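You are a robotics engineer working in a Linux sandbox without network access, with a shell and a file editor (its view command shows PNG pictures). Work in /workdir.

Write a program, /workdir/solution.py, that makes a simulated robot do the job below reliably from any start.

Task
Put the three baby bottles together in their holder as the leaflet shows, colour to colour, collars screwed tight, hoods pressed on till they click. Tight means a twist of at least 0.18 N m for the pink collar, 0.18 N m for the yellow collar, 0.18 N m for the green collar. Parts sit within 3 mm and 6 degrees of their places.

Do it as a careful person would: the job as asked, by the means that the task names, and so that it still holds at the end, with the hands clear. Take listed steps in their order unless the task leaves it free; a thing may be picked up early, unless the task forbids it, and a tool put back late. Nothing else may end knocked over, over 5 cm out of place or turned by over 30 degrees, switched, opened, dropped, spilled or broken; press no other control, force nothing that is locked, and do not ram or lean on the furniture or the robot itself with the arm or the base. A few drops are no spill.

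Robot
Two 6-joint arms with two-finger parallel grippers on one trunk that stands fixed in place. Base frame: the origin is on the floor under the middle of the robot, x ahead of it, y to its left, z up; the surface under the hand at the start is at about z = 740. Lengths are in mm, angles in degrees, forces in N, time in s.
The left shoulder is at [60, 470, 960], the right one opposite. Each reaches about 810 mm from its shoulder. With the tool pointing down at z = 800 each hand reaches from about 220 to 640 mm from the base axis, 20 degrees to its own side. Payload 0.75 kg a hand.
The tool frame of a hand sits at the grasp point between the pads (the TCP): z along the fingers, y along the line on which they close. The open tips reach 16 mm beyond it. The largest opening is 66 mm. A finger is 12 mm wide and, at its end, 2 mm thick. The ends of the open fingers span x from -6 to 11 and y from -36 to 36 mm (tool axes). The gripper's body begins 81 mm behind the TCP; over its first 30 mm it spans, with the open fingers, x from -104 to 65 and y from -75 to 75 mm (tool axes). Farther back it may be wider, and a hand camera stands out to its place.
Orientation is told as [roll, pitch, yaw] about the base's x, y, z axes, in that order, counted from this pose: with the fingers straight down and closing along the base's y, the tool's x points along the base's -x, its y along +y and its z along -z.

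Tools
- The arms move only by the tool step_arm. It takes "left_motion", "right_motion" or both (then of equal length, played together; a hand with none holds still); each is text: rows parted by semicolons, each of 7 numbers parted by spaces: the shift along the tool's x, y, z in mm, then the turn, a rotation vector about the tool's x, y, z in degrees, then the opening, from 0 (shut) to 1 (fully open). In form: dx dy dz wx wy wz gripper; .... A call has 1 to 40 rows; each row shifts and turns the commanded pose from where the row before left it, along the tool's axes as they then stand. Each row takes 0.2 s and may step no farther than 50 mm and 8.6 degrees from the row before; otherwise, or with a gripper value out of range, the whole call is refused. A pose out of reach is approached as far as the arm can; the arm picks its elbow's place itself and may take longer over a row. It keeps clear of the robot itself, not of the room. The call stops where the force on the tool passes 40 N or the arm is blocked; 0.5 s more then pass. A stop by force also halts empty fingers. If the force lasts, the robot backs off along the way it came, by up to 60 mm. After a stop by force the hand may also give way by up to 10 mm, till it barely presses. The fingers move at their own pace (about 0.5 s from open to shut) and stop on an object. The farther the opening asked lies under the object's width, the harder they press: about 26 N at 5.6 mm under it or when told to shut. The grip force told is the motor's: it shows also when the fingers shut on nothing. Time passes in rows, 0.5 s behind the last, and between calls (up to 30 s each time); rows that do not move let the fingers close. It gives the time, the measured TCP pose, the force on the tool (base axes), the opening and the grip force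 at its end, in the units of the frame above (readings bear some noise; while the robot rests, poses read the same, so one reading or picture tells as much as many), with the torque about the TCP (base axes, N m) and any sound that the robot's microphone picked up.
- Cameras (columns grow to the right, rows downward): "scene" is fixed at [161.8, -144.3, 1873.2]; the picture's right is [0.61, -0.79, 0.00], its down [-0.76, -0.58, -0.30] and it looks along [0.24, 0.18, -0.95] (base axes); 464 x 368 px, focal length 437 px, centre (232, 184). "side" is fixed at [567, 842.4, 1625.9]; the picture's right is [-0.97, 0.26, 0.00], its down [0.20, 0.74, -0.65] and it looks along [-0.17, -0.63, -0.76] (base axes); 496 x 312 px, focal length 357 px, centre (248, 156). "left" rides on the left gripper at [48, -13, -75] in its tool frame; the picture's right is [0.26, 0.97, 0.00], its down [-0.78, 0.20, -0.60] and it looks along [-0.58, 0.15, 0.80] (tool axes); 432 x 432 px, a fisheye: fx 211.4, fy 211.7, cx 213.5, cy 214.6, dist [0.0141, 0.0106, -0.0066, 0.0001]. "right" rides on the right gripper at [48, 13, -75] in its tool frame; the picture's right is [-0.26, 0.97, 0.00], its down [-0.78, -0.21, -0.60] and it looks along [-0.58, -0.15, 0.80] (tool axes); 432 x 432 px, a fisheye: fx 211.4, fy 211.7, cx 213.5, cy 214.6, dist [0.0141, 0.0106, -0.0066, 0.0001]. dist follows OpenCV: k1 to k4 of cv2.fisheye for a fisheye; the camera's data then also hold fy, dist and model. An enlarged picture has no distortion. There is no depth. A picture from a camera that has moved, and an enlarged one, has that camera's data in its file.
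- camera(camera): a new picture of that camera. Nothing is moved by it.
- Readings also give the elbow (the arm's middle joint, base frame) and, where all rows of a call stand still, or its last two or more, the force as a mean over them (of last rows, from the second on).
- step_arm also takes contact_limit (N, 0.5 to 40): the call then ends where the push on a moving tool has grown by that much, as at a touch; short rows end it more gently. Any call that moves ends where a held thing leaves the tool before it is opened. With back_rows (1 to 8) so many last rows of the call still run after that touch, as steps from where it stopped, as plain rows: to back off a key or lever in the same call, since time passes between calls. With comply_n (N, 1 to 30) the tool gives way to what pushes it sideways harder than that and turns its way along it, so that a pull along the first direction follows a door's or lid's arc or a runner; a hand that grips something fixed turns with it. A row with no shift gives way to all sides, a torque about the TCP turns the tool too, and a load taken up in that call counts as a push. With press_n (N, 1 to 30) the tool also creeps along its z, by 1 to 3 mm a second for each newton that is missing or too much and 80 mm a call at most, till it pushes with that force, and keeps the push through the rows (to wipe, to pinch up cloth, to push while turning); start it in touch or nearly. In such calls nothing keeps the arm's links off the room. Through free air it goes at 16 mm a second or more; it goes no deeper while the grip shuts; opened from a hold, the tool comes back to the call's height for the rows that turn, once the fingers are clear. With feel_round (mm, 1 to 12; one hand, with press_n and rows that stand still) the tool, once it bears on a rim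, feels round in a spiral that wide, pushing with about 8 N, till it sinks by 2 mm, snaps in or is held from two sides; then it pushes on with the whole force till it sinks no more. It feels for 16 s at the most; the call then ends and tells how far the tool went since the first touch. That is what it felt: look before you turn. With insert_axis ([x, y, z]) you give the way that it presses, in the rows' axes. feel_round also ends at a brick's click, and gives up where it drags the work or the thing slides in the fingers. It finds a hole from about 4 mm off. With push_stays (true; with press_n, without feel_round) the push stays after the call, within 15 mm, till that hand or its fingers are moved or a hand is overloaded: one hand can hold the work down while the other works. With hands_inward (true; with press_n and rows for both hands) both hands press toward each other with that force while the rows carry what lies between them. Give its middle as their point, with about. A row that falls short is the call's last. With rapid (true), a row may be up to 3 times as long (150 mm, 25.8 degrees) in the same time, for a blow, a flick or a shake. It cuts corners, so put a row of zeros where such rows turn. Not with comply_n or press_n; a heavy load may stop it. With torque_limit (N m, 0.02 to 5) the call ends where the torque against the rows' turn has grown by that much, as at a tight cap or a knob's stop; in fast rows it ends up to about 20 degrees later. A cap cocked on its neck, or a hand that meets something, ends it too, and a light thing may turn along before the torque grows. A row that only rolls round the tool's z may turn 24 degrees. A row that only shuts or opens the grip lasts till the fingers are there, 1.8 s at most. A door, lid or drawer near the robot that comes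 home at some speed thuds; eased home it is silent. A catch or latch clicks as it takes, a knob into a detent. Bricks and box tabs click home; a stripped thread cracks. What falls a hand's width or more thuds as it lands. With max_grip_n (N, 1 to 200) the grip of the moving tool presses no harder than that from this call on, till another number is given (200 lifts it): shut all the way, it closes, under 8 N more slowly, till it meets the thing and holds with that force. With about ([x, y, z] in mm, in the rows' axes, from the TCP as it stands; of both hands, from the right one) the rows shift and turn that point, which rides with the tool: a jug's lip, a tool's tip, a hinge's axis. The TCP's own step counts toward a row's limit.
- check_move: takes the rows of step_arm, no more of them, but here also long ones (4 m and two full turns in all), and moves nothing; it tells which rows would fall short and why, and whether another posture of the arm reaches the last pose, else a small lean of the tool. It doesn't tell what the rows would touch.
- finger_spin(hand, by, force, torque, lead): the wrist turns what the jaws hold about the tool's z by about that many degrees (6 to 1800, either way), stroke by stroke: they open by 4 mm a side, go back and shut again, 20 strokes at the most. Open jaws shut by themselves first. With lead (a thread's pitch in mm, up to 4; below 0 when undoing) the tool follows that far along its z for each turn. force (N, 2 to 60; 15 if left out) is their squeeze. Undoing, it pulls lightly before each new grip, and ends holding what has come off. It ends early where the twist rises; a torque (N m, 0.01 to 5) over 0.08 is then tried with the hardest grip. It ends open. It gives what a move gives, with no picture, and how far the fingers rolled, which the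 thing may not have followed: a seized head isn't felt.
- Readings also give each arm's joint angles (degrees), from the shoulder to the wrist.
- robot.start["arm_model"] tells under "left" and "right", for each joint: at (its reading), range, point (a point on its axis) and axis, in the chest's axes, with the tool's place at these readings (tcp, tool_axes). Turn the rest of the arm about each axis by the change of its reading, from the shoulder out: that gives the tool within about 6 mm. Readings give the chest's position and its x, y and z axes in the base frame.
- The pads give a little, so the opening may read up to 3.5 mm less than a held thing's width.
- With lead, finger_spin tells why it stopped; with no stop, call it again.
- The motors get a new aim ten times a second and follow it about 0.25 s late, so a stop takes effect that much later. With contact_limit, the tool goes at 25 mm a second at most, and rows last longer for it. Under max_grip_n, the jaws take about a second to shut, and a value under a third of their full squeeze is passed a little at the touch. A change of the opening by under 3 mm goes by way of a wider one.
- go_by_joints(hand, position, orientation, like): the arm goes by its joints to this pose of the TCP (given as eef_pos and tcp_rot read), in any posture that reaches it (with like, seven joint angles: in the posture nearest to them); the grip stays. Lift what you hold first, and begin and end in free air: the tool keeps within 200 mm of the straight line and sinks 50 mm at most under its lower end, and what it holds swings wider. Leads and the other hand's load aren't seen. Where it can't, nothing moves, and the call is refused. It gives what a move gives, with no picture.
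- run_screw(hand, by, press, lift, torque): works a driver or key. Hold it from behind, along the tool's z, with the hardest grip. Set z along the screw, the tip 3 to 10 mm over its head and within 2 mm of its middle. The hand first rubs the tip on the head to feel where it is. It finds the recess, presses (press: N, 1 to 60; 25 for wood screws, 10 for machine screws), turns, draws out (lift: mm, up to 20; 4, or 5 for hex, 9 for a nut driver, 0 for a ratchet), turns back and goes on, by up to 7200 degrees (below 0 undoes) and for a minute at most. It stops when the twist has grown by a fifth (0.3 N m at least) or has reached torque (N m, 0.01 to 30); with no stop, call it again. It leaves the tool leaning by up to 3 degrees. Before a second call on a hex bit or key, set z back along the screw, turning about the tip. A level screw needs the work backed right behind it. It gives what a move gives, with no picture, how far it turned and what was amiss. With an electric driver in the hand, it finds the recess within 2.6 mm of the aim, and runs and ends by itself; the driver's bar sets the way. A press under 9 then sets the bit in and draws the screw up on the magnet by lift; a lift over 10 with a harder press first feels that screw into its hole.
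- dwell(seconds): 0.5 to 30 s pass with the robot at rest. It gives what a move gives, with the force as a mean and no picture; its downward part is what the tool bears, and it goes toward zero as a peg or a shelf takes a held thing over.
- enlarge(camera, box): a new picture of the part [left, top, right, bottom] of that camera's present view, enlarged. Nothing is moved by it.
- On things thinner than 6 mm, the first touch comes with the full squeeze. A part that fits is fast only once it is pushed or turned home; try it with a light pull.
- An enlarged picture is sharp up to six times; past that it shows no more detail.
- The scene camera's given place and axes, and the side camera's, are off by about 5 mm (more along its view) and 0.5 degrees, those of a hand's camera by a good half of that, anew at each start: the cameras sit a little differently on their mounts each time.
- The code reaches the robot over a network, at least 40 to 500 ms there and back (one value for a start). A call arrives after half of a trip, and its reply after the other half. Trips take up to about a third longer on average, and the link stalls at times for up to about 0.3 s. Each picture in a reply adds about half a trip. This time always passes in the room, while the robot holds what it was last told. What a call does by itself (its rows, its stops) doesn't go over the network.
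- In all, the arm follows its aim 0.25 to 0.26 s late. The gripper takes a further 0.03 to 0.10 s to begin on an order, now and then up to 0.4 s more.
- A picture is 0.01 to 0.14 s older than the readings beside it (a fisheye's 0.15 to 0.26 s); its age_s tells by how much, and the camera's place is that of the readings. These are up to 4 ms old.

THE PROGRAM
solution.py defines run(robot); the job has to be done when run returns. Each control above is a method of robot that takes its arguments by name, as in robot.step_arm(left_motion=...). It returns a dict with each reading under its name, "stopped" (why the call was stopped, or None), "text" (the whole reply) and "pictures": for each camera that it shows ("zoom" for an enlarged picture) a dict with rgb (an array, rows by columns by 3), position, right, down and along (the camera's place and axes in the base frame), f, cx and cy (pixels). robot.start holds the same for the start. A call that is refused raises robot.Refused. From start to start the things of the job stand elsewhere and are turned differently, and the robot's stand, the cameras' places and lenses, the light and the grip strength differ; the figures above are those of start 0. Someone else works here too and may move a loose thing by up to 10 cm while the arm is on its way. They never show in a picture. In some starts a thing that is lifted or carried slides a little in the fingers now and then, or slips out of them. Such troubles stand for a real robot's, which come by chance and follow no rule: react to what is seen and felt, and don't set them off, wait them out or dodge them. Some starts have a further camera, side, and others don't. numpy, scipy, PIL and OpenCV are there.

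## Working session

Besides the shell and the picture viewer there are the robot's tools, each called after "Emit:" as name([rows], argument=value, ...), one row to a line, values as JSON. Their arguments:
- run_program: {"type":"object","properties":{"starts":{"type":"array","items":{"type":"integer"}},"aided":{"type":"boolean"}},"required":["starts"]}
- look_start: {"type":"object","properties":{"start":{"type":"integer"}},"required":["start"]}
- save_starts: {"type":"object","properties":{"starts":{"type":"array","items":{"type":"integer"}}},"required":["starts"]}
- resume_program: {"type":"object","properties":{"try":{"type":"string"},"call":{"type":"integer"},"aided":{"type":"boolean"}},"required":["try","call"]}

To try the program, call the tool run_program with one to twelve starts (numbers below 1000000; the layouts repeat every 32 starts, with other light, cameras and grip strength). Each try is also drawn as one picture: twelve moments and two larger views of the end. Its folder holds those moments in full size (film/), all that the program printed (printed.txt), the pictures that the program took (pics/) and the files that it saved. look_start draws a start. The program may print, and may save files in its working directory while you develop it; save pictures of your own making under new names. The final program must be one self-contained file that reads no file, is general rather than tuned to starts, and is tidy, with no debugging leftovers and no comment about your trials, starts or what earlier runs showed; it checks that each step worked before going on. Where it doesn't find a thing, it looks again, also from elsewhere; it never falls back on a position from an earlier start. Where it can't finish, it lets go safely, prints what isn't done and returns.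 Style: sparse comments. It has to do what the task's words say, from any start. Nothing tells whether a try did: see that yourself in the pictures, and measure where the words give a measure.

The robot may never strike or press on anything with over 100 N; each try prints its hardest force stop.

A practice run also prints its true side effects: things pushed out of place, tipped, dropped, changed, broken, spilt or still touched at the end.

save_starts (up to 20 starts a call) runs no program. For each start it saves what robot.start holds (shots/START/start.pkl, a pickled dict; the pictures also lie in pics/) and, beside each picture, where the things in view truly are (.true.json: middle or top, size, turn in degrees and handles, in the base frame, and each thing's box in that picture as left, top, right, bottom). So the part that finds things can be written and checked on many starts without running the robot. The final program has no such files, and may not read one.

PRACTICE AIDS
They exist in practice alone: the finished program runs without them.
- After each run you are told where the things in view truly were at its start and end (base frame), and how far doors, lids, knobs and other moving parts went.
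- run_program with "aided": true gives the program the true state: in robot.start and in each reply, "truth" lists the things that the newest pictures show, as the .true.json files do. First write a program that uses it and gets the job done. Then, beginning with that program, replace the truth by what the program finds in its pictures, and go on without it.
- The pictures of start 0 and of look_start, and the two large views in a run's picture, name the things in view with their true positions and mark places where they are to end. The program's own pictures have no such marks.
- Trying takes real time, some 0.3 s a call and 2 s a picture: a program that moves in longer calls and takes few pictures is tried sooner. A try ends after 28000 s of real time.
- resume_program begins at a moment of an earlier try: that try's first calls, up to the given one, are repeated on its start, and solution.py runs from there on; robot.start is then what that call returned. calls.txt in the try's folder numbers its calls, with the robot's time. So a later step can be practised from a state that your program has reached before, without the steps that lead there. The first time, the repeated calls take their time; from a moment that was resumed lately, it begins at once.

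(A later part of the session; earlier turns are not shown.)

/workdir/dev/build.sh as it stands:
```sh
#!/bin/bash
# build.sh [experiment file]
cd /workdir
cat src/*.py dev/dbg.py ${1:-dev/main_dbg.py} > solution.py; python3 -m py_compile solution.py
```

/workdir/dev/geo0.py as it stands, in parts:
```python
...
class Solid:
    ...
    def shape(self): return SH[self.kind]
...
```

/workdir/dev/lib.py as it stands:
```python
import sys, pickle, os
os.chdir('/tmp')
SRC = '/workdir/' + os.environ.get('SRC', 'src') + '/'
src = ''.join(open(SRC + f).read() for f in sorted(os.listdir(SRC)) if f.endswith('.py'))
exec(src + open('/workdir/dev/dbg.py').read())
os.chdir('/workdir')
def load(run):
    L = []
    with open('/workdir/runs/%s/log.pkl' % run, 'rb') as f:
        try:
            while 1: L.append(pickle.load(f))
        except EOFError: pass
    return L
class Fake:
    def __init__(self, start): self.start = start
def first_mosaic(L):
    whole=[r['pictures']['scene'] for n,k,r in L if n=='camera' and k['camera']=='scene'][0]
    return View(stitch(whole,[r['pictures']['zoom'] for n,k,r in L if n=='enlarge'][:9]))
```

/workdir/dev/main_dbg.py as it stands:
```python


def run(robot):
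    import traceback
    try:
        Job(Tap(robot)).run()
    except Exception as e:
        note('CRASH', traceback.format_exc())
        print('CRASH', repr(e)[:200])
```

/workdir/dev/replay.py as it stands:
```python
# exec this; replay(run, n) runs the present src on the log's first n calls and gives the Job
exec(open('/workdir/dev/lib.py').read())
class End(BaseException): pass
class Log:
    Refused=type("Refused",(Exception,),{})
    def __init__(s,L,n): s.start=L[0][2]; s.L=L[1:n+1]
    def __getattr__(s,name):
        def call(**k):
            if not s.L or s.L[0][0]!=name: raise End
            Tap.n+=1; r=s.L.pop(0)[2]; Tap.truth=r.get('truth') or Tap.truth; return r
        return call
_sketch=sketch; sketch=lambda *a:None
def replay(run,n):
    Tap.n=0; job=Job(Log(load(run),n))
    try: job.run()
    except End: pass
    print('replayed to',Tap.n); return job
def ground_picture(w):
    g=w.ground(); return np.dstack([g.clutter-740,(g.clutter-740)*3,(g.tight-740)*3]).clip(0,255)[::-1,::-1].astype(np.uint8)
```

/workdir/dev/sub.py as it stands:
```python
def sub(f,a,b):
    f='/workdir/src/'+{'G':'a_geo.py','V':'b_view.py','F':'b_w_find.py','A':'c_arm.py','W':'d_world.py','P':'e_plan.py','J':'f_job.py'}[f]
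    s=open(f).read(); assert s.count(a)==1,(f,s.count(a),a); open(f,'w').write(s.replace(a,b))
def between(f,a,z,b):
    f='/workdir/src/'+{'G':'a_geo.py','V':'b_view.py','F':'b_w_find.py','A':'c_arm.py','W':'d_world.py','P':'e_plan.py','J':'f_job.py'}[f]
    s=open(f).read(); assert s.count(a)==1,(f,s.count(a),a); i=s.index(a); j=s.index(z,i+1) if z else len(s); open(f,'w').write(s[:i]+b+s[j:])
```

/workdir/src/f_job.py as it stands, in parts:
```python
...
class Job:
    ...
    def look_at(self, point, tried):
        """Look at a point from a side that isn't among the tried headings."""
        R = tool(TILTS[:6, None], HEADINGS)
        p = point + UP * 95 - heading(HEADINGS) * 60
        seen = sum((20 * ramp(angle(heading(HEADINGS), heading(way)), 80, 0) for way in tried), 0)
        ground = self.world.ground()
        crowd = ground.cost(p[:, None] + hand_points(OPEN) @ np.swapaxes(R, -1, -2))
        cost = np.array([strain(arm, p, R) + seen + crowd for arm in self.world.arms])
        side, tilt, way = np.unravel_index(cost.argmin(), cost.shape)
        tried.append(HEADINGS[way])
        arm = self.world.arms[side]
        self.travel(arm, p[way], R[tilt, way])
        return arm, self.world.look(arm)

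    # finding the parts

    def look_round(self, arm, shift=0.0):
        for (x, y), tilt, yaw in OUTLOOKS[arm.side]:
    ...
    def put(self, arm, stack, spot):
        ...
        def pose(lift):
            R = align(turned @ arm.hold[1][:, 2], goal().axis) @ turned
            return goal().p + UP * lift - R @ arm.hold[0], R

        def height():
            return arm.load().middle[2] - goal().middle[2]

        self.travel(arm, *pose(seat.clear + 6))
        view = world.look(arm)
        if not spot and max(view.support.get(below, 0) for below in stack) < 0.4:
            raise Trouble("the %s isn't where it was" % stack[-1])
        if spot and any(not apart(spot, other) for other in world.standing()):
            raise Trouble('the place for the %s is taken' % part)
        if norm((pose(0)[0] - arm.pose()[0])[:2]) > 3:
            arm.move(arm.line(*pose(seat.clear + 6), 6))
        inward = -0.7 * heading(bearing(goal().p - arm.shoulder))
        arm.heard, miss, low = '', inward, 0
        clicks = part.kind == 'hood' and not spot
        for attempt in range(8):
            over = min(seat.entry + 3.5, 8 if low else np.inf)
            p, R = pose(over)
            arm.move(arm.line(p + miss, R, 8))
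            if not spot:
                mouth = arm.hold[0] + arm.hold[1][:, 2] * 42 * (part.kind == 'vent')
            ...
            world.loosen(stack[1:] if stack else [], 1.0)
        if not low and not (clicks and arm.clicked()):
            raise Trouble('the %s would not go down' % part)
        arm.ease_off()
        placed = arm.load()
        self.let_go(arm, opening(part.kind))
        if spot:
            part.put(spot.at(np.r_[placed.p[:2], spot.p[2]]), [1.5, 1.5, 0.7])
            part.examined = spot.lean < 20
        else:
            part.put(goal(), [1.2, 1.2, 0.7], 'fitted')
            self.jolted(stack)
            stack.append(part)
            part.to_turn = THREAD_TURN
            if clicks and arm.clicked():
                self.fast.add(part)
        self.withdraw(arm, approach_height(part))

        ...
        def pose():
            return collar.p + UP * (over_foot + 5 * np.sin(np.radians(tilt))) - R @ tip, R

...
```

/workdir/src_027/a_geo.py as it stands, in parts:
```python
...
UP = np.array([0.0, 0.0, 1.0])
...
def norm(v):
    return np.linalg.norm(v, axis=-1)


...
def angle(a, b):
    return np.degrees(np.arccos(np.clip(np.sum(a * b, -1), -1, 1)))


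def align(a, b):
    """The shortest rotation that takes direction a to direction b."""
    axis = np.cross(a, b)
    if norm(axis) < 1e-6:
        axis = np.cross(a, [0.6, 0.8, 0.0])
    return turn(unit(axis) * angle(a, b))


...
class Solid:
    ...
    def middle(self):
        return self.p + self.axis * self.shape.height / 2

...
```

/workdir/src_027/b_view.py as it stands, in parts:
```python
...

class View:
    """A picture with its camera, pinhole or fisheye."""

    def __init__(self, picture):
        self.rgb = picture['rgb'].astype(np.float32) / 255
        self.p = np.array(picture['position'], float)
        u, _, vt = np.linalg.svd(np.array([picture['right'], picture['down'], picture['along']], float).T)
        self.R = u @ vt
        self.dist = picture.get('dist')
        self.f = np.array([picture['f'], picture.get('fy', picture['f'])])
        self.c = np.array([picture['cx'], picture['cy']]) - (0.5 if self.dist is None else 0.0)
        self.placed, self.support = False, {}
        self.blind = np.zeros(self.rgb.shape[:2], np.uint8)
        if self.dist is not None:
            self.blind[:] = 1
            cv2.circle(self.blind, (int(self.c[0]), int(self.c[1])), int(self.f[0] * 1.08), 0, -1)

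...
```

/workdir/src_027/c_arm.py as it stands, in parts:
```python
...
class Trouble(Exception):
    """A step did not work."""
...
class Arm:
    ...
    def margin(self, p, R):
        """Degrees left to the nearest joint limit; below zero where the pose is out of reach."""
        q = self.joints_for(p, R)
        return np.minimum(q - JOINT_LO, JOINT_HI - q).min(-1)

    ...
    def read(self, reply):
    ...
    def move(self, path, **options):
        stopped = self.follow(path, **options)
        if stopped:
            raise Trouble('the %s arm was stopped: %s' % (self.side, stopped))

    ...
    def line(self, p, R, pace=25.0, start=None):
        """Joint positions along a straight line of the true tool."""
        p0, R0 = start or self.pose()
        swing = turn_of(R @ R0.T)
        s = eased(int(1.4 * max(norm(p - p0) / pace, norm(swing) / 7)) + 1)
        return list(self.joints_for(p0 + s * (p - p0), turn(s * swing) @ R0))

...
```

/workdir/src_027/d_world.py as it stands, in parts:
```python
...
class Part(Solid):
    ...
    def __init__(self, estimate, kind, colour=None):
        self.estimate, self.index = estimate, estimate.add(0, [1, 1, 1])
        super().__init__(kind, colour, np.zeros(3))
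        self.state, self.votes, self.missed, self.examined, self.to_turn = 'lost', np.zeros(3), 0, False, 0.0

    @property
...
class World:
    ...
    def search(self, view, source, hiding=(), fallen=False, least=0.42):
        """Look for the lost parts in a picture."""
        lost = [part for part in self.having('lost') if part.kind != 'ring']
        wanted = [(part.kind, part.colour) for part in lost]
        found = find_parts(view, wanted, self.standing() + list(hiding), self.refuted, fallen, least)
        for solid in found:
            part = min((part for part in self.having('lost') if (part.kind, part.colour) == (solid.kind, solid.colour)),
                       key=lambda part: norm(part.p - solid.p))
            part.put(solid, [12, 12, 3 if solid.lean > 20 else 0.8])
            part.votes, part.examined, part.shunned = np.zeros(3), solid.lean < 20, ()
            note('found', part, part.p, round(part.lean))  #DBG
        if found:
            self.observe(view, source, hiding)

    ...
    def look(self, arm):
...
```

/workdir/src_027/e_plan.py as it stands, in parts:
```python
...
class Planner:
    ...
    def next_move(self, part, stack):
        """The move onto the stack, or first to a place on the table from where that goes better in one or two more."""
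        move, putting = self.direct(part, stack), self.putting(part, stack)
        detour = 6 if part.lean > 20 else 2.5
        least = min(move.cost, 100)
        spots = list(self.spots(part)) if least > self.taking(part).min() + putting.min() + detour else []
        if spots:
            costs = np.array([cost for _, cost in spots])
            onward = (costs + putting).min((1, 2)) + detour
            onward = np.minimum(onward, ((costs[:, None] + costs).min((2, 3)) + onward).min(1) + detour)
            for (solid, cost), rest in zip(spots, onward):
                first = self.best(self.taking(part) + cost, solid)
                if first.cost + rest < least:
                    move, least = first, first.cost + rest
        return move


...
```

```bash
cd /workdir && cat dev/vieweval.py dev/viewset.py; ls /tmp/vs_*.pkl; cat dev/fake.py; cat dev/entry.py
```

```text
exec(open('/workdir/dev/lib.py').read())
for run in sys.argv[1:]:
    L=load(run); R={}
    for n,side,p,Rm,blind,ss in pickle.load(open('/tmp/vs_%s.pkl'%run,'rb')):
        v=View(L[n][2]['pictures'][side]); v.p,v.R,v.blind=p,Rm,blind; S=[Solid(*s[:4]) for s in ss]
        for s,t in zip(S,ss):
            if t[4] is not None and v.pixel_size(s.middle)<0.8 and s.kind!='ring' and len(v.outline(s,S)[0])>40:
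                f,sup=fit([v],s,[o for o in S if o is not s],1,0.3,(4,2,2)); R.setdefault(s.kind+('*' if t[4]=='held' else ''),[]).append((sup,norm(f.p-s.p)))
    print(run,*['%s %d:%.2f/%.2f/%.1f'%(k,len(v),*np.percentile(np.array(v)[:,0],[10,50]),np.percentile(np.array(v)[:,1],90)) for k,v in sorted(R.items())])
# SRC=src_0xx viewset.py run n: store the placed views of a run
exec(open('/workdir/dev/replay.py').read())
run=sys.argv[1]; S=[]; look=World.look
def tap(self,arm):
    v=look(self,arm)
    S.append((Tap.n,arm.side,v.p,v.R,v.blind,[(s.kind,s.colour,s.p.copy(),s.R,v.support.get(s)) for s in self.standing()]+[(s.kind,s.colour,s.p,s.R,'held') for s in ([arm.load()] if arm.held else [])])); return v
World.look=tap
replay(run,int(sys.argv[2])); pickle.dump(S,open('/tmp/vs_%s.pkl'%run,'wb'))
/tmp/vs_027_start43.pkl
/tmp/vs_027_start46.pkl
/tmp/vs_027_start74.pkl
# kinematic stand-in for the robot: tests logic and planning only.  usage: fake.py layout...
exec(open('/workdir/dev/lib.py').read())
import time, traceback, json
sketch=lambda *a:None
RGB={'pink':(.85,.3,.5),'yellow':(.85,.68,.12),'green':(.2,.65,.28),'white':(.8,.78,.75),'blue':(.15,.42,.8),'amber':(.75,.45,.1)}
def render(view,solids,arm=None):
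    h,w=view.blind.shape; im=np.zeros((h,w,3),np.uint8); im[:]=(95,55,33); polys=[]
    a=heading(np.arange(0,361,12))
    for s in solids:
        pr=s.shape.profile
        if s.kind=='bottle': pr=np.insert(pr,3,[(27,64),(27,73)],0)
        if ((s.middle-view.p)@view.R)[2]<5: continue
        for (r0,z0),(r1,z1) in zip(pr,np.roll(pr,-1,0)):
            if r0==r1==0: continue
            A=s.p+(a*r0+UP*z0)@s.R.T; B=s.p+(a*r1+UP*z1)@s.R.T
            Q=np.stack([A[:-1],A[1:],B[1:],B[:-1]],1); n=unit((unit(a[:-1]+a[1:])*(z1-z0)-UP*(r1-r0))@s.R.T); c=Q.mean(1)
            col=np.array(RGB[s.colour if (s.kind=='bottle' and z0==64) else s.tint]); uv=np.round(view.project(Q).clip(-2e3,4e3)*16).astype(np.int32)
            sh=(0.72+0.28*n[:,2])*(0.2 if s.kind=='collar' and z1<=z0 and z0<24.9 and r0<22.5 else 1)
            for i in np.nonzero(np.sum(n*(view.p-c),1)>0)[0]: polys.append((norm(c[i]-view.p),uv[i],col*sh[i]*255))
    for s in solids:
        if s.kind=='collar' and s.lean<5 and s.p[2]<745: polys.append((1e5,np.round(view.project(s.p+a*24).clip(-2e3,4e3)*16).astype(np.int32),np.array([12.,8,5])))
    for d,uv,c in sorted(polys,key=lambda x:-x[0]): cv2.fillConvexPoly(im,uv,c.tolist(),cv2.LINE_8,4)
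    if arm:
        p,R=arm.forward(arm.q)
        for side,pair in itertools.product((1,-1),zip(FINGER,FINGER[1:])):
            C=[(x,side*(arm.width/2+t),z) for z,lo,hi,th in pair for x in (lo+1,hi-1) for t in (0,th)]
            cv2.fillConvexPoly(im,cv2.convexHull(np.round(view.project(p+np.array(C)@R.T)).astype(np.int32)),(15,15,15))
    return cv2.GaussianBlur(im,(0,0),0.7)
class Sim:
    Refused=type("Refused",(Exception,),{})
    def __init__(s,n,event=None):
        s.start=pickle.load(open('/workdir/shots/%d/start.pkl'%n,'rb')); s.event=event
        tr=json.load(open([os.path.join(d,f) for d,_,fs in os.walk('/workdir/shots/%d'%n) for f in fs if f.endswith('scene.true.json')][0]))
        s.T=true_solids(TRUTHS[n])
        for t in s.T:
            if getattr(t,'tilt',0)>30: m=t.middle; t.R=rot_z(t.yaw)@rot_y(75); t.p=np.r_[m[:2],0]-t.axis*34; t.p[2]+=740-t.skin()[:,2].min()
        s.held={}; s.w={'left':66,'right':66}; s.rows=0; s.calls=0; s.pics=0; s.hits={}; s.grips=0
    def step_arm(s,torque_limit=None,**k):
        (key,text),=k.items(); side=key[:-7]; arm=s.job.world.arms[side=='right']; s.calls+=1
        rows=np.array([r.split() for r in text.split(';')],float); assert len(rows)<=40 and norm(rows[:,:3]).max()<50 and norm(rows[:,3:6]).max()<8.6,rows; s.rows+=len(rows)+4
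        q0=arm.q; q=arm.planned; p0,R0=arm.forward(q0); p,R=arm.forward(q); g=rows[-1,6]; r={'stopped':None}
        if np.minimum(q-JOINT_LO,JOINT_HI-q).min()<-1.5: s.hits['limit']=q.round(),[f.name for f in traceback.extract_stack()[-7:-3]]
        if side in s.held:
            t,hp,hR=s.held[side]
            if torque_limit:
                t.turned=getattr(t,'turned',0)+(bearing(R0[:,1])-bearing(R[:,1])+20)%360-20; t.p[2]=851-min(t.turned,546)/91
                if t.turned>546: r['stopped']='torque'
            elif not hasattr(t,'turned'): t.p,t.R=p+R@hp,R@hR
            if t.kind=='hood' and abs(t.p[2]-862.5)<2: r['heard']='snap'
            if s.event and s.event(s,t,side): pass
            elif g>0:
                del s.held[side]
                if not hasattr(t,'turned'):
                    if t.lean>20: t.p[2]+=740-t.skin()[:,2].min()
                    else: t.R=np.eye(3); t.p[2]=740 if t.p[2]<746 else 740+SEATS[t.kind].height
        if g==0 and side not in s.held and s.w[side]>1:
            s.w[side]=0
            for t in s.T:
                if t.kind!='ring' and norm(grip_point(t)-p-R@pad(t.kind))<(16 if t.kind=='collar' else 5) and (t.kind!='collar' or not any(o.kind=='hood' and norm(o.p-t.p)<25 for o in s.T)):
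                    s.held[side]=t,R.T@(t.p-p),R.T@t.R; s.w[side]=2*GRIPS[t.kind].radius-2.5; s.grips+=1
        elif g>0: s.w[side]=66*g
        r.update({side+'_eef_pos':p,side+'_tcp_rot':Rotation.from_matrix(R@DOWN).as_euler('xyz',degrees=True),side+'_width':s.w[side],side+'_contact_force':[0,0,arm.push or 0],side+'_torque':[0,0,0]})
        return r
    def camera(s,camera):
        s.pics+=1; pic=dict(s.start['pictures'][camera]); v=View(pic); arm=None
        if camera!='scene':
            arm=s.job.world.arms[camera=='right']; v.p,v.R,_=arm.camera(np.zeros(20))
        else: s.big=dict(pic,rgb=np.zeros((1104,1392,3),np.uint8),f=3*pic['f'],cx=3*pic['cx'],cy=3*pic['cy']); s.big['rgb']=render(View(s.big),s.T)
        pic['rgb']=render(v,s.T,arm); s.last=pic['rgb']; return {'pictures':{camera:pic}}
    def enlarge(s,camera,box):
        l,t,r,b=[3*x for x in box]; return {'pictures':{'zoom':dict(s.big,rgb=s.big['rgb'][t:b,l:r],cx=s.big['cx']-l,cy=s.big['cy']-t)}}
TRUTHS={n:load('020_start%d'%n)[0][2]['truth'] for n in range(12)}
for n in range(12,16):
    T={}
    for d,_,fs in list(os.walk('/workdir/shots/%d'%n))+list(os.walk('/workdir/shots/%d'%(n+32))):
        for f in fs:
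            if f.endswith('.true.json'):
                j=json.load(open(os.path.join(d,f)))
                for t in (j if isinstance(j,list) else j['things']): T[t['name'],round(t['centre'][0]/30),round(t['centre'][1]/30)]=t
    TRUTHS[n]=list(T.values())
def lay(t,lean,yaw,xy=None):
    m=t.middle if xy is None else np.r_[xy,0]; t.R=rot_z(yaw)@rot_y(lean); t.p=np.r_[m[:2],0]-t.axis*t.shape.height/2; t.p[2]+=740-t.skin()[:,2].min()
def go(n,event=None,prepare=None):
    sim=Sim(n,event); prepare and prepare(sim); job=sim.job=Job(sim); t0=time.process_time(); note('=====',n); global MOVES; MOVES=[]
    try: job.run()
    except Exception: print(''.join(traceback.format_exc().splitlines(True)[-7:])); cv2.imwrite('/tmp/last.png',sim.last[...,::-1])
    print(n,len(sim.T),[len(s) for s in job.world.stacks],'calls',sim.calls,'pics',sim.pics,'sim %ds'%(sim.rows/5),'cpu %ds'%(time.process_time()-t0),sim.hits,' '.join(MOVES),flush=True)
_note=note
def note(*a):
    _note(*a)
    if a[0]=='TAKE': MOVES.append('%s%s%d'%(a[1].kind[0],a[4][0].upper(),a[6]))
    if a[0]=='PUT' and a[2][2]<748+25*(a[1].kind!='bottle'): MOVES.append('^')
    if a[0]=='STROKE': MOVES.append('(%s%d:%d)'%(a[3][0].upper(),a[5],a[9]))
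if __name__=='__main__':
    for n in sys.argv[1:]: go(int(n))
exec(open('/workdir/dev/lib.py').read())
import re,glob
kind,below=sys.argv[1:3]; rows=[]
for run in sys.argv[3:]:
    T=open('/workdir/runs/%s/trace.txt'%run).read().split('\n'); L=None; put=None
    for l in T:
        m=re.match(r'\[(\d+)\] +(.*)',l)
        if not m: continue
        n,l=int(m[1]),m[2]
        if l.startswith('PUT'):
            v=[float(x) for x in re.findall(r'-?\d+\.?\d*',l)]; put=v if kind in l and v[2]>745 else None; st=None
        if l.startswith('settled') and put: st=n
        if l.startswith('down') and put and st:
            L=L or load(run); v=[float(x) for x in re.findall(r'-?\d+\.?\d*',l)]; side=[k for j in (n,n-1,n-2) for k in L[j][1] if k.endswith('motion')][0][:-7]
            rad=heading(bearing(np.array(put[:3])-[60,470 if side=='left' else -470,0])); M=np.array([rad,np.cross(UP,rad),UP])
            def get(i):
                d={}
                for j in range(i-6,i+1):
                    for t in L[j][2].get('truth') or []:
                        if norm(np.array(t['centre'][:2])-put[:2])<25 and 'holder' not in t['name']: d[t['name'].split()[-1]]=np.r_[t['centre'][:2],t['foot_top_z'][0]],t['tilt']
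                return d
            a,b=get(st),get(st+1)
            if all(k in a for k in(kind,below,'bottle')):
                rows.append([put[3],*(M@(a[kind][0]-a[below][0])),*(M@(a[below][0]-a['bottle'][0]))[:2],*(M@(b[kind][0]-a[kind][0])),b[kind][1],v[2]])
                if v[2]>2.8: print(run,n,side[0],np.array(rows[-1]))
            put=None
R=np.array(rows); ok=R[:,-1]<2.8
print('tilt | part-below r t z | below-bottle r t | step r t z | lean height',len(R),ok.sum()); print(R[ok].mean(0),R[ok].std(0),sep='\n')
for lo,hi in((0,1),(1,13),(13,70)): k=(R[:,0]>=lo)&(R[:,0]<hi); print(lo,k.sum(),(k&~ok).sum(),R[k].mean(0))
```

```bash
cd /workdir && export OMP_NUM_THREADS=1 OPENBLAS_NUM_THREADS=1 && cat > /tmp/e.py <<'EOF'
exec(open('/workdir/dev/sub.py').read())
sub('V',"""        self.rgb = picture['rgb'].astype(np.float32) / 255
""","""        self.rgb = brightened(picture['rgb'].astype(np.float32) / 255)
""")
sub('V','''class View:
''','''def brightened(rgb):
    """A dark picture brought to the usual level, with its hues and highlights kept."""
    light, (h, w) = rgb.max(2, keepdims=True), rgb.shape[:2]
    gain = float(np.clip(0.255 / (np.median(light[h // 6:-h // 3, w // 6:-w // 6]) + 1e-3), 1, 3.2))
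    return rgb * gain / (1 + (gain - 1) * light)


class View:
''')
EOF
python3 /tmp/e.py; time python3 dev/vieweval.py 027_start74 027_start46 027_start43; SRC=src_027 python3 dev/vieweval.py 027_start74 027_start46 027_start43
```

```text
027_start74 bottle 62:0.43/0.79/0.8 bottle* 6:0.71/0.81/1.0 collar 56:0.60/0.74/1.2 collar* 7:0.65/0.67/0.8 hood 20:0.70/0.95/0.8 hood* 8:0.81/0.87/0.8 teat 99:0.49/0.71/1.0 teat* 7:0.62/0.74/1.3 vent 17:0.59/0.72/1.0 vent* 7:0.50/0.71/1.6
027_start46 bottle 43:0.75/0.85/0.7 bottle* 6:0.77/0.86/0.7 collar 63:0.64/0.79/1.1 collar* 7:0.64/0.69/0.9 hood 22:0.66/0.97/0.6 hood* 8:0.85/0.89/1.0 teat 64:0.46/0.72/0.9 teat* 9:0.44/0.76/1.3 vent 17:0.57/0.78/0.8 vent* 6:0.70/0.72/0.6
027_start43 bottle 41:0.56/0.82/0.9 bottle* 6:0.66/0.76/0.6 collar 56:0.67/0.79/0.9 collar* 8:0.61/0.65/0.4 hood 16:0.74/0.90/0.5 hood* 7:0.72/0.80/0.6 teat 62:0.48/0.81/1.0 teat* 7:0.65/0.81/1.1 vent 21:0.64/0.78/1.0 vent* 6:0.74/0.76/0.7
027_start74 bottle 62:0.46/0.78/0.8 bottle* 6:0.69/0.79/0.8 collar 56:0.58/0.74/1.1 collar* 7:0.64/0.68/0.8 hood 20:0.71/0.96/0.7 hood* 8:0.81/0.87/0.8 teat 99:0.23/0.56/1.1 teat* 7:0.57/0.72/0.5 vent 17:0.58/0.71/1.1 vent* 7:0.49/0.69/1.7
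027_start46 bottle 43:0.75/0.85/0.7 bottle* 6:0.76/0.86/0.7 collar 63:0.65/0.79/1.0 collar* 7:0.64/0.69/0.9 hood 22:0.66/0.97/0.6 hood* 8:0.85/0.89/0.9 teat 64:0.46/0.71/0.9 teat* 9:0.36/0.76/1.3 vent 17:0.57/0.78/0.8 vent* 6:0.71/0.72/0.6
027_start43 bottle 41:0.57/0.82/0.9 bottle* 6:0.65/0.76/0.6 collar 56:0.67/0.79/0.9 collar* 8:0.61/0.66/0.5 hood 16:0.74/0.90/0.5 hood* 7:0.72/0.80/0.6 teat 62:0.48/0.81/1.1 teat* 7:0.61/0.83/1.1 vent 21:0.64/0.78/1.0 vent* 6:0.75/0.76/0.7
real	0m17.215s
user	0m16.841s
sys	0m0.282s
```

```bash
cd /workdir && export OMP_NUM_THREADS=1 OPENBLAS_NUM_THREADS=1 && cat dev/scores.py dev/lib.py dev/replay.py | head -90; ls runs | tail -40; ls shots
```

```text
exec(open('/workdir/dev/lib.py').read())
import glob
class Rep:
    def __init__(s,L): s.start=L[0][2]; s.q=[r for n,k,r in L if n in('camera','enlarge')]
    def camera(s,**k): return s.q.pop(0)
    enlarge=camera
sketch=lambda *a:None
kinds=sys.argv[2:]
for f in sorted(glob.glob('/tmp/mos/*.pkl'))[int(sys.argv[1])::2]:
    L=pickle.load(open(f,'rb')); w=World(Rep(L)); T=true_solids(L[0][2]['truth'])+true_solids([r for n,k,r in L if n=='camera'][0]['truth'])
    w.search=lambda *a,**k:None; v=w.look_from_above(); out=[]
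    for kind in kinds:
        good,bad={},[0,0]
        for col in (COLOURS if kind in('collar','hood') else [None]):
            for lying in (False,True):
                for sc,s in candidates(v,kind,col,w.standing(),lying):
                    t=[t for t in T if t.kind==kind and (col is None or t.colour==col) and norm((t.middle-s.middle)[:2])<25]
                    if t and lying==(t[0].tilt>30): k=tuple(np.round(t[0].middle[:2]/20)); good[k]=max(good.get(k,0),sc)
                    elif not t: bad[lying]=max(bad[lying],sc)
        out.append('%s %s / %.2f %.2f'%(kind[0],' '.join('%.2f'%x for x in sorted(good.values())),*bad))
    print(f[9:-4],' | '.join(out),flush=True)
import sys, pickle, os
os.chdir('/tmp')
SRC = '/workdir/' + os.environ.get('SRC', 'src') + '/'
src = ''.join(open(SRC + f).read() for f in sorted(os.listdir(SRC)) if f.endswith('.py'))
exec(src + open('/workdir/dev/dbg.py').read())
os.chdir('/workdir')
def load(run):
    L = []
    with open('/workdir/runs/%s/log.pkl' % run, 'rb') as f:
        try:
            while 1: L.append(pickle.load(f))
        except EOFError: pass
    return L
class Fake:
    def __init__(self, start): self.start = start
def first_mosaic(L):
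    whole=[r['pictures']['scene'] for n,k,r in L if n=='camera' and k['camera']=='scene'][0]
    return View(stitch(whole,[r['pictures']['zoom'] for n,k,r in L if n=='enlarge'][:9]))
# exec this; replay(run, n) runs the present src on the log's first n calls and gives the Job
exec(open('/workdir/dev/lib.py').read())
class End(BaseException): pass
class Log:
    Refused=type("Refused",(Exception,),{})
    def __init__(s,L,n): s.start=L[0][2]; s.L=L[1:n+1]
    def __getattr__(s,name):
        def call(**k):
            if not s.L or s.L[0][0]!=name: raise End
            Tap.n+=1; r=s.L.pop(0)[2]; Tap.truth=r.get('truth') or Tap.truth; return r
        return call
_sketch=sketch; sketch=lambda *a:None
def replay(run,n):
    Tap.n=0; job=Job(Log(load(run),n))
    try: job.run()
    except End: pass
    print('replayed to',Tap.n); return job
def ground_picture(w):
    g=w.ground(); return np.dstack([g.clutter-740,(g.clutter-740)*3,(g.tight-740)*3]).clip(0,255)[::-1,::-1].astype(np.uint8)
020_start5
020_start6
020_start7
020_start8
020_start9
021_start3
022_start3
023_start3
024_start0
024_start3
024_start5
024_start8
025_start33
025_start34
025_start37
025_start39
025_start41
025_start42
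026_start32
026_start35
026_start36
026_start38
026_start40
026_start43
026_start44
026_start45
026_start46
026_start47
027_start36
027_start43
027_start44
027_start45
027_start46
027_start64
027_start66
027_start69
027_start70
027_start74
027_start76
027_start77
0
1
10
11
12
13
14
15
2
3
32
33
34
35
36
37
38
39
4
40
41
42
43
44
45
46
47
5
6
7
8
9
```

```bash
cd /workdir && export OMP_NUM_THREADS=1 OPENBLAS_NUM_THREADS=1 && cat > /tmp/g.py <<'EOF'
exec(open('/workdir/dev/lib.py').read())
import glob
def med(rgb):
    h,w=rgb.shape[:2]; return np.median(rgb.max(2)[h//6:-h//3,w//6:-w//6])
for n in sorted(map(int,os.listdir('shots'))):
    s=pickle.load(open('shots/%d/start.pkl'%n,'rb')); print(n,[int(med(s['pictures'][k]['rgb'])) for k in('scene','left','right')],end='; ')
print(); print(os.listdir('/tmp/mos'))
EOF
python3 /tmp/g.py
```

```text
0 [67, 74, 85]; 1 [48, 53, 78]; 2 [54, 81, 55]; 3 [72, 78, 100]; 4 [73, 64, 85]; 5 [51, 65, 95]; 6 [76, 82, 73]; 7 [61, 76, 84]; 8 [45, 68, 85]; 9 [71, 78, 81]; 10 [71, 82, 80]; 11 [57, 53, 84]; 12 [60, 63, 52]; 13 [80, 71, 95]; 14 [60, 68, 74]; 15 [53, 68, 60]; 32 [50, 65, 58]; 33 [102, 80, 83]; 34 [65, 74, 97]; 35 [65, 74, 89]; 36 [88, 91, 73]; 37 [62, 72, 69]; 38 [76, 76, 99]; 39 [66, 71, 96]; 40 [80, 74, 70]; 41 [71, 70, 61]; 42 [69, 63, 72]; 43 [45, 59, 75]; 44 [80, 88, 109]; 45 [57, 74, 92]; 46 [49, 72, 55]; 47 [58, 67, 86]; 
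['025_start42.pkl', '020_start9.pkl', '020_start11.pkl', '024_start0.pkl', '020_start5.pkl', '020_start7.pkl', '026_start38.pkl', '025_start33.pkl', '024_start8.pkl', '020_start2.pkl', '020_start0.pkl', '024_start3.pkl', '026_start46.pkl', '026_start47.pkl', '020_start4.pkl', '020_start8.pkl', '026_start43.pkl', '026_start40.pkl', '025_start41.pkl', '025_start37.pkl', '026_start32.pkl', '020_start10.pkl', '020_start1.pkl', '025_start39.pkl', '025_start34.pkl', '026_start44.pkl', '026_start35.pkl', '026_start45.pkl', '024_start5.pkl', '026_start36.pkl', '020_start6.pkl', '020_start3.pkl']
```

```bash
cd /workdir && export OMP_NUM_THREADS=1 OPENBLAS_NUM_THREADS=1 && sed "s#sorted(glob.glob('/tmp/mos/\*.pkl'))\[int(sys.argv\[1\])::2\]#['/tmp/mos/%s.pkl'%k for k in '026_start43 026_start46 020_start8 020_start1 026_start32 020_start5 020_start2 026_start45'.split()]#" dev/scores.py > /tmp/sc.py && (python3 /tmp/sc.py 0 bottle vent teat collar hood > /tmp/a.txt & SRC=src_027 python3 /tmp/sc.py 0 bottle vent teat collar hood > /tmp/b.txt; wait); paste -d'\n' /tmp/b.txt /tmp/a.txt
```

```text
026_start43 b 0.53 0.56 0.66 / 0.21 0.21 | v 0.60 0.65 0.68 / 0.00 0.33 | t 0.43 0.54 0.56 / 0.19 0.27 | c 0.60 0.64 0.77 / 0.11 0.36 | h 0.77 0.79 0.85 / 0.20 0.66
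026_start43 b 0.52 0.55 0.67 / 0.28 0.35 | v 0.60 0.65 0.67 / 0.06 0.33 | t 0.47 0.54 0.58 / 0.19 0.28 | c 0.61 0.65 0.78 / 0.11 0.36 | h 0.74 0.80 0.87 / 0.20 0.70
026_start46 b 0.42 0.43 0.57 / 0.22 0.17 | v 0.61 0.69 0.69 / 0.00 0.00 | t 0.59 0.61 0.66 / 0.19 0.18 | c 0.61 0.64 0.75 / 0.10 0.29 | h 0.78 0.81 0.87 / 0.16 0.71
026_start46 b 0.39 0.40 0.56 / 0.22 0.21 | v 0.62 0.69 0.70 / 0.00 0.00 | t 0.56 0.57 0.61 / 0.19 0.18 | c 0.61 0.64 0.76 / 0.11 0.30 | h 0.79 0.83 0.88 / 0.16 0.73
020_start8 b 0.58 0.66 0.71 / 0.18 0.24 | v 0.64 0.65 0.67 / 0.00 0.00 | t 0.44 0.46 0.55 / 0.17 0.21 | c 0.57 0.67 0.74 / 0.12 0.30 | h 0.81 0.84 0.85 / 0.19 0.65
020_start8 b 0.57 0.67 0.71 / 0.16 0.23 | v 0.64 0.65 0.67 / 0.00 0.00 | t 0.44 0.46 0.54 / 0.20 0.21 | c 0.57 0.67 0.72 / 0.12 0.30 | h 0.82 0.85 0.85 / 0.20 0.64
020_start1 b 0.55 0.65 0.66 / 0.16 0.23 | v 0.57 0.61 0.62 / 0.06 0.29 | t 0.42 0.48 0.49 / 0.17 0.18 | c 0.60 0.60 0.72 / 0.09 0.32 | h 0.76 0.82 0.84 / 0.16 0.57
020_start1 b 0.54 0.66 0.67 / 0.15 0.22 | v 0.58 0.62 0.63 / 0.08 0.28 | t 0.44 0.49 0.51 / 0.17 0.19 | c 0.60 0.61 0.71 / 0.09 0.32 | h 0.76 0.83 0.84 / 0.17 0.58
026_start32 b 0.63 0.66 0.67 / 0.26 0.23 | v 0.59 0.62 0.62 / 0.10 0.32 | t 0.52 0.55 0.62 / 0.20 0.26 | c 0.55 0.68 0.70 / 0.09 0.26 | h 0.81 0.84 0.87 / 0.22 0.72
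026_start32 b 0.64 0.68 0.68 / 0.26 0.24 | v 0.60 0.62 0.63 / 0.10 0.10 | t 0.51 0.53 0.59 / 0.18 0.26 | c 0.57 0.68 0.70 / 0.09 0.27 | h 0.81 0.85 0.87 / 0.23 0.75
020_start5 b 0.68 0.70 0.70 / 0.18 0.17 | v 0.55 0.61 0.69 / 0.11 0.17 | t 0.50 0.54 0.60 / 0.09 0.15 | c 0.58 0.62 0.64 / 0.08 0.26 | h 0.78 0.85 0.87 / 0.50 0.59
020_start5 b 0.69 0.71 0.71 / 0.15 0.15 | v 0.55 0.63 0.69 / 0.11 0.16 | t 0.49 0.53 0.59 / 0.08 0.16 | c 0.58 0.60 0.64 / 0.08 0.26 | h 0.74 0.86 0.88 / 0.50 0.61
020_start2 b 0.40 0.46 0.70 / 0.27 0.28 | v 0.54 0.58 0.58 / 0.00 0.31 | t 0.19 0.26 0.39 / 0.16 0.28 | c 0.64 0.66 0.68 / 0.12 0.35 | h 0.69 0.78 0.86 / 0.22 0.70
020_start2 b 0.38 0.44 0.70 / 0.27 0.27 | v 0.56 0.60 0.60 / 0.00 0.31 | t 0.25 0.28 0.39 / 0.16 0.27 | c 0.64 0.65 0.69 / 0.13 0.37 | h 0.68 0.78 0.87 / 0.22 0.73
026_start45 b 0.66 0.67 0.72 / 0.20 0.28 | v 0.60 0.62 0.67 / 0.16 0.32 | t 0.54 0.55 0.56 / 0.14 0.17 | c 0.62 0.64 0.73 / 0.08 0.30 | h 0.82 0.87 0.89 / 0.25 0.57
026_start45 b 0.66 0.68 0.72 / 0.20 0.27 | v 0.60 0.61 0.67 / 0.15 0.32 | t 0.53 0.54 0.55 / 0.15 0.17 | c 0.63 0.64 0.73 / 0.08 0.30 | h 0.80 0.87 0.89 / 0.25 0.60
```

```bash
cd /workdir && grep -E "TAKE|PUT|examined|TROUBLE" runs/027_start76/trace.txt | cut -c1-170 | sed -n '18,75p'
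```

```text
[189] PUT teat [566.3 143.1 864. ] tilt 12 way 324 cost 1.1
[200] TAKE teat [338.8  78.9 740.3] 0 left tilt 0 way 288 cost 0.0
[208] PUT teat [553.4 317.7 864. ] tilt 0 way 336 cost 0.0
[218] TAKE pink collar [ 529.3 -213.4  739.3] 0 right tilt 0 way 36 cost 0.0
[227] PUT pink collar [315. -70. 740.] tilt 0 way 60 cost 0.0
[235] TAKE pink collar [315.3 -69.  740. ] 0 left tilt 12 way 288 cost 1.5
[245] PUT pink collar [554.  318.1 851. ] tilt 12 way 36 cost 0.5
[317] TAKE yellow collar [409.7  33.1 739.8] 0 left tilt 12 way 300 cost 0.3
[325] PUT yellow collar [560.4 230.7 851. ] tilt 12 way 336 cost 0.3
[375] TAKE green collar [303.4  14.9 740.2] 0 left tilt 12 way 240 cost 0.5
[384] PUT green collar [567.1 142.7 851. ] tilt 12 way 324 cost 1.4
[395] TROUBLE the left hand is blocked
[407] PUT green collar [315.  30. 740.] tilt 0 way 300 cost 0.0
[422] TROUBLE the teat doesn't sit right
[441] examined teat 0.69 [509.7 202.2 755.9] 99 -5 hol(563 222 740 y-86 t0) bot(562 222 752 y-145 t0) tub(562 222 800 y-164 t0) tea(562 222 864 y-47 t0) tea(512 194 733 y
[441] TAKE teat [490.9 203.7 758.8] 99 left tilt 120 way 12 cost 3.9
[450] PUT teat [351.3  93.5 759.1] tilt 120 way 0 cost 0.6
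[463] examined teat 0.80 [366.2 105.  751.2] 111 45 tea(369 97 720 y143 t111)
[463] TAKE teat [353.6  92.4 758.1] 111 left tilt 105 way 0 cost 0.4
[471] PUT teat [351.3  93.5 759.1] tilt 105 way 0 cost 0.4
[483] examined teat 0.88 [363.9 105.6 751.2] 112 40 tea(367 98 720 y138 t111)
[483] TAKE teat [350.2  94.3 758.3] 112 left tilt 105 way 0 cost 0.4
[492] PUT teat [351.3  93.5 759.1] tilt 105 way 0 cost 0.4
[504] examined teat 0.89 [361.3 105.6 751.3] 112 39 tea(364 98 720 y137 t111)
[504] TAKE teat [347.6  94.3 758.3] 112 left tilt 105 way 0 cost 0.4
[513] PUT teat [351.3  93.5 759.1] tilt 105 way 0 cost 0.4
[525] examined teat 0.89 [365.6 105.7 751.3] 111 42 tea(368 98 720 y140 t111)
[525] TAKE teat [352.3  93.8 758.2] 111 left tilt 105 way 0 cost 0.4
[537] PUT teat [351.3  93.5 759.1] tilt 105 way 0 cost 0.4
[549] examined teat 0.86 [363.7 104.9 751.5] 112 40 tea(366 97 720 y138 t111)
[549] TAKE teat [350.2  93.5 758.5] 112 left tilt 105 way 0 cost 0.4
[557] PUT teat [351.3  93.5 759.1] tilt 105 way 0 cost 0.4
[569] examined teat 0.85 [364.1 105.9 751.2] 112 41 tea(367 98 720 y139 t111)
[569] TAKE teat [350.7  94.2 758.3] 112 left tilt 105 way 0 cost 0.4
[581] PUT teat [351.3  93.5 759.1] tilt 105 way 0 cost 0.4
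[593] examined teat 0.84 [362.1 106.8 751.3] 112 40 tea(365 99 720 y138 t111)
[593] TAKE teat [348.6  95.3 758.4] 112 left tilt 105 way 0 cost 0.4
[601] PUT teat [351.3  93.5 759.1] tilt 105 way 0 cost 0.4
[613] examined teat 0.86 [364.  105.7 751. ] 112 40 tea(367 98 720 y138 t111)
[613] TAKE teat [350.4  94.5 758.1] 112 left tilt 105 way 0 cost 0.4
[621] PUT teat [351.3  93.5 759.1] tilt 105 way 0 cost 0.4
[633] examined teat 0.87 [363.  106.8 750.9] 112 41 tea(366 99 720 y139 t111)
[633] TAKE teat [349.5  95.2 757.9] 112 left tilt 105 way 0 cost 0.4
[641] PUT teat [351.3  93.5 759.1] tilt 105 way 0 cost 0.4
[653] examined teat 0.87 [365.1 104.9 751.2] 112 41 tea(368 97 720 y139 t111)
[653] TAKE teat [351.6  93.3 758.3] 112 left tilt 105 way 0 cost 0.4
[662] PUT teat [351.3  93.5 759.1] tilt 105 way 0 cost 0.4
[674] examined teat 0.89 [362.7 104.1 751.2] 112 40 tea(365 96 720 y139 t111)
[674] TAKE teat [349.1  92.7 758.2] 112 left tilt 105 way 0 cost 0.4
[682] PUT teat [351.3  93.5 759.1] tilt 105 way 0 cost 0.4
[694] examined teat 0.90 [364.7 105.5 751.4] 112 39 tea(367 98 720 y138 t111)
[694] TAKE teat [351.   94.2 758.4] 112 left tilt 105 way 0 cost 0.4
[704] PUT teat [351.3  93.5 759.1] tilt 105 way 0 cost 0.4
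[716] examined teat 0.88 [364.7 104.4 751.3] 112 41 tea(367 96 720 y140 t111)
[716] TAKE teat [351.4  92.6 758.4] 112 left tilt 105 way 0 cost 0.4
[724] PUT teat [351.3  93.5 759.1] tilt 105 way 0 cost 0.4
[736] examined teat 0.88 [365.3 103.4 751.3] 112 39 tea(368 95 720 y138 t111)
[736] TAKE teat [351.5  92.2 758.4] 112 left tilt 105 way 0 cost 0.4
```

```bash
cd /workdir && export OMP_NUM_THREADS=1 OPENBLAS_NUM_THREADS=1 && cat > /tmp/e.py <<'EOF'
exec(open('/workdir/dev/sub.py').read())
sub('J',"""            R = align(turned @ arm.hold[1][:, 2], goal().axis) @ turned
            return goal().p + UP * lift - R @ arm.hold[0], R

        def height():
            return arm.load().middle[2] - goal().middle[2]
""","""            R = align(turned @ arm.hold[1][:, 2], goal().axis) @ turned
            met = stack[-1] if lift > 9 and not spot else goal()
            return np.r_[met.p[:2], goal().p[2] + lift] - R @ arm.hold[0], R

        def height():
            return arm.load().middle[2] - goal().middle[2]

        def check_hold(limit):
            if angle(arm.load().axis, goal().axis) > limit or arm.margin(*pose(0)) < -2:
                raise Trouble('the %s has turned in the fingers' % part)
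""")
sub('J',"""        if norm((pose(0)[0] - arm.pose()[0])[:2]) > 3:
            arm.move(arm.line(*pose(seat.clear + 6), 6))
        inward = -0.7 *""","""        check_hold(20)
        if norm((pose(0)[0] - arm.pose()[0])[:2]) > 3 or angle(arm.load().axis, goal().axis) > 4:
            arm.move(arm.line(*pose(seat.clear + 6), 6))
        inward = -0.4 *""")
sub('J',"""                world.look(arm)
                p, R = pose(over)
                arm.settle""","""                world.look(arm)
                if not low:
                    check_hold(8)
                p, R = pose(over)
                arm.settle""")
sub('J',"""            part.examined = spot.lean < 20
""","""            part.examined, part.stopovers = spot.lean < 20, part.stopovers + 1
""")
sub('W',"""        self.state, self.votes, self.missed, self.examined, self.to_turn = 'lost', np.zeros(3), 0, False, 0.0
""","""        self.state, self.examined, self.votes = 'lost', False, np.zeros(3)
        self.missed, self.stopovers, self.to_turn = 0, 0, 0.0
""")
sub('W',"""            part.votes, part.examined, part.shunned = np.zeros(3), solid.lean < 20, ()
""","""            part.votes, part.examined, part.shunned, part.stopovers = np.zeros(3), solid.lean < 20, (), 0
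""")
sub('P',"""        detour = 6 if part.lean > 20 else 2.5
""","""        detour = (6 if part.lean > 20 else 2.5) + 15 * max(part.stopovers - 1, 0)
""")
EOF
python3 /tmp/e.py; (python3 dev/fake.py 0 5 10 13 | uniq -c > /tmp/a.txt & python3 dev/fake.py 12 3 8 14 | uniq -c > /tmp/b.txt; wait); cat /tmp/a.txt /tmp/b.txt
```

```text
      1 All three bottles are assembled.
      1 0 18 [6, 6, 6] calls 334 pics 104 sim 897s cpu 59s {} bL0 bL0 bL18 vL0 vL0 vL24 tL6 tR18 tR24 cR6 (L0:290) (L0:246) (L0:70) cR0 ^ cL12 (L0:290) (L0:245) (L0:70) cL6 (L0:290) (L0:246) (L0:70) hR0 ^ hL12 hL18 hR30
      1 All three bottles are assembled.
      1 5 18 [6, 6, 6] calls 399 pics 120 sim 1074s cpu 68s {'limit': (array([-37.,  65.,  18., -16.,  89.,  63.]), ['work', 'step', 'screw', 'unhand'])} bL6 bL18 bL0 vL12 vL0 vL41 tL0 tL6 tR18 ^ tL18 cL18 (L24:120) (L24:120) (L24:120) (L24:120) (L18:55) (L18:70) cR0 ^ cL0 (L0:290) (L0:245) (L0:70) cR0 ^ cL6 (L0:290) (L6:245) (L6:70) hL30 hR0 ^ hL0 hR0 ^ hL12
      1 All three bottles are assembled.
      1 10 18 [6, 6, 6] calls 358 pics 110 sim 936s cpu 63s {} bL0 bL6 bL12 vL0 vL0 vL12 tR0 ^ tL6 tL0 tL18 cL0 (L0:290) (L0:245) (L0:70) cR6 ^ cL0 (L0:290) (L0:245) (L0:70) cL36 (L0:290) (L6:245) (L12:70) hR0 ^ hL0 hL12 hR36 ^ hL0
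      1 All three bottles are assembled.
      1 13 18 [6, 6, 6] calls 368 pics 112 sim 993s cpu 62s {} bL0 bL0 bL6 vL0 vL0 vL51 tL18 tL18 tR18 cL0 (L0:290) (L0:246) (L0:70) cR0 ^ cL0 (L0:290) (L0:246) (L0:70) cR0 ^ cL6 (L0:290) (L6:246) (L6:70) hR0 ^ hL0 hR12 ^ hL0 hR36
      1 All three bottles are assembled.
      1 12 18 [6, 6, 6] calls 353 pics 110 sim 914s cpu 61s {} bL0 bL12 bL6 vL12 vL6 vL12 tL12 tL0 tR0 ^ tL18 cL18 (L18:138) (L18:138) (L18:138) (L18:121) (L18:70) cR0 ^ cL6 (L0:290) (L0:245) (L0:70) cL12 (L0:290) (L6:245) (L12:70) hL18 hR18 ^ hL6 hL30
      1 All three bottles are assembled.
      1 3 18 [6, 6, 6] calls 326 pics 105 sim 845s cpu 59s {} bL0 bL0 bL0 vL0 vL0 vL18 tL0 tR0 ^ tL6 tL24 cL6 (L0:290) (L0:246) (L0:70) cL0 (L0:290) (L0:246) (L0:70) cR30 ^ cL0 (L0:290) (L0:246) (L0:70) hL12 hL6 hL24
      1 All three bottles are assembled.
      1 8 18 [6, 6, 6] calls 403 pics 117 sim 1086s cpu 65s {'limit': (array([-40.,  65.,  11., -22.,  94.,  64.]), ['step', 'screw', 'withdraw', 'move'])} bL12 bL0 bL24 vL6 vL12 vL24 tR0 ^ tL12 tL6 tR24 cL24 (R30:108) (R36:114) (R36:114) (R36:114) (R24:84) (L24:70) cR0 ^ cL12 (L0:290) (L0:245) (L12:70) cR12 ^ cL6 (L0:290) (L0:245) (L6:70) hR0 ^ hL12 hR0 ^ hL6 hR24
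      1 All three bottles are assembled.
      1 14 19 [6, 6, 6] calls 375 pics 113 sim 996s cpu 61s {} bL0 bL6 bL0 vL0 vL0 vL12 tR6 ^ tL0 tR6 ^ tL0 tR12 ^ tL6 cR12 ^ cL0 (L0:290) (L0:245) (L0:70) cL6 (L0:290) (L0:246) (L0:70) cL24 (L0:290) (L6:246) (L12:70) hL6 hL12 hR18 ^ hL0
```

```bash
cd /workdir && dev/build.sh && rm -rf src_028 && cp -r src src_028 && df -h /workdir | tail -1 && du -sh runs
```

```text
/dev/vda        252G  8.7G   73G  11% /
6.4G	runs
```

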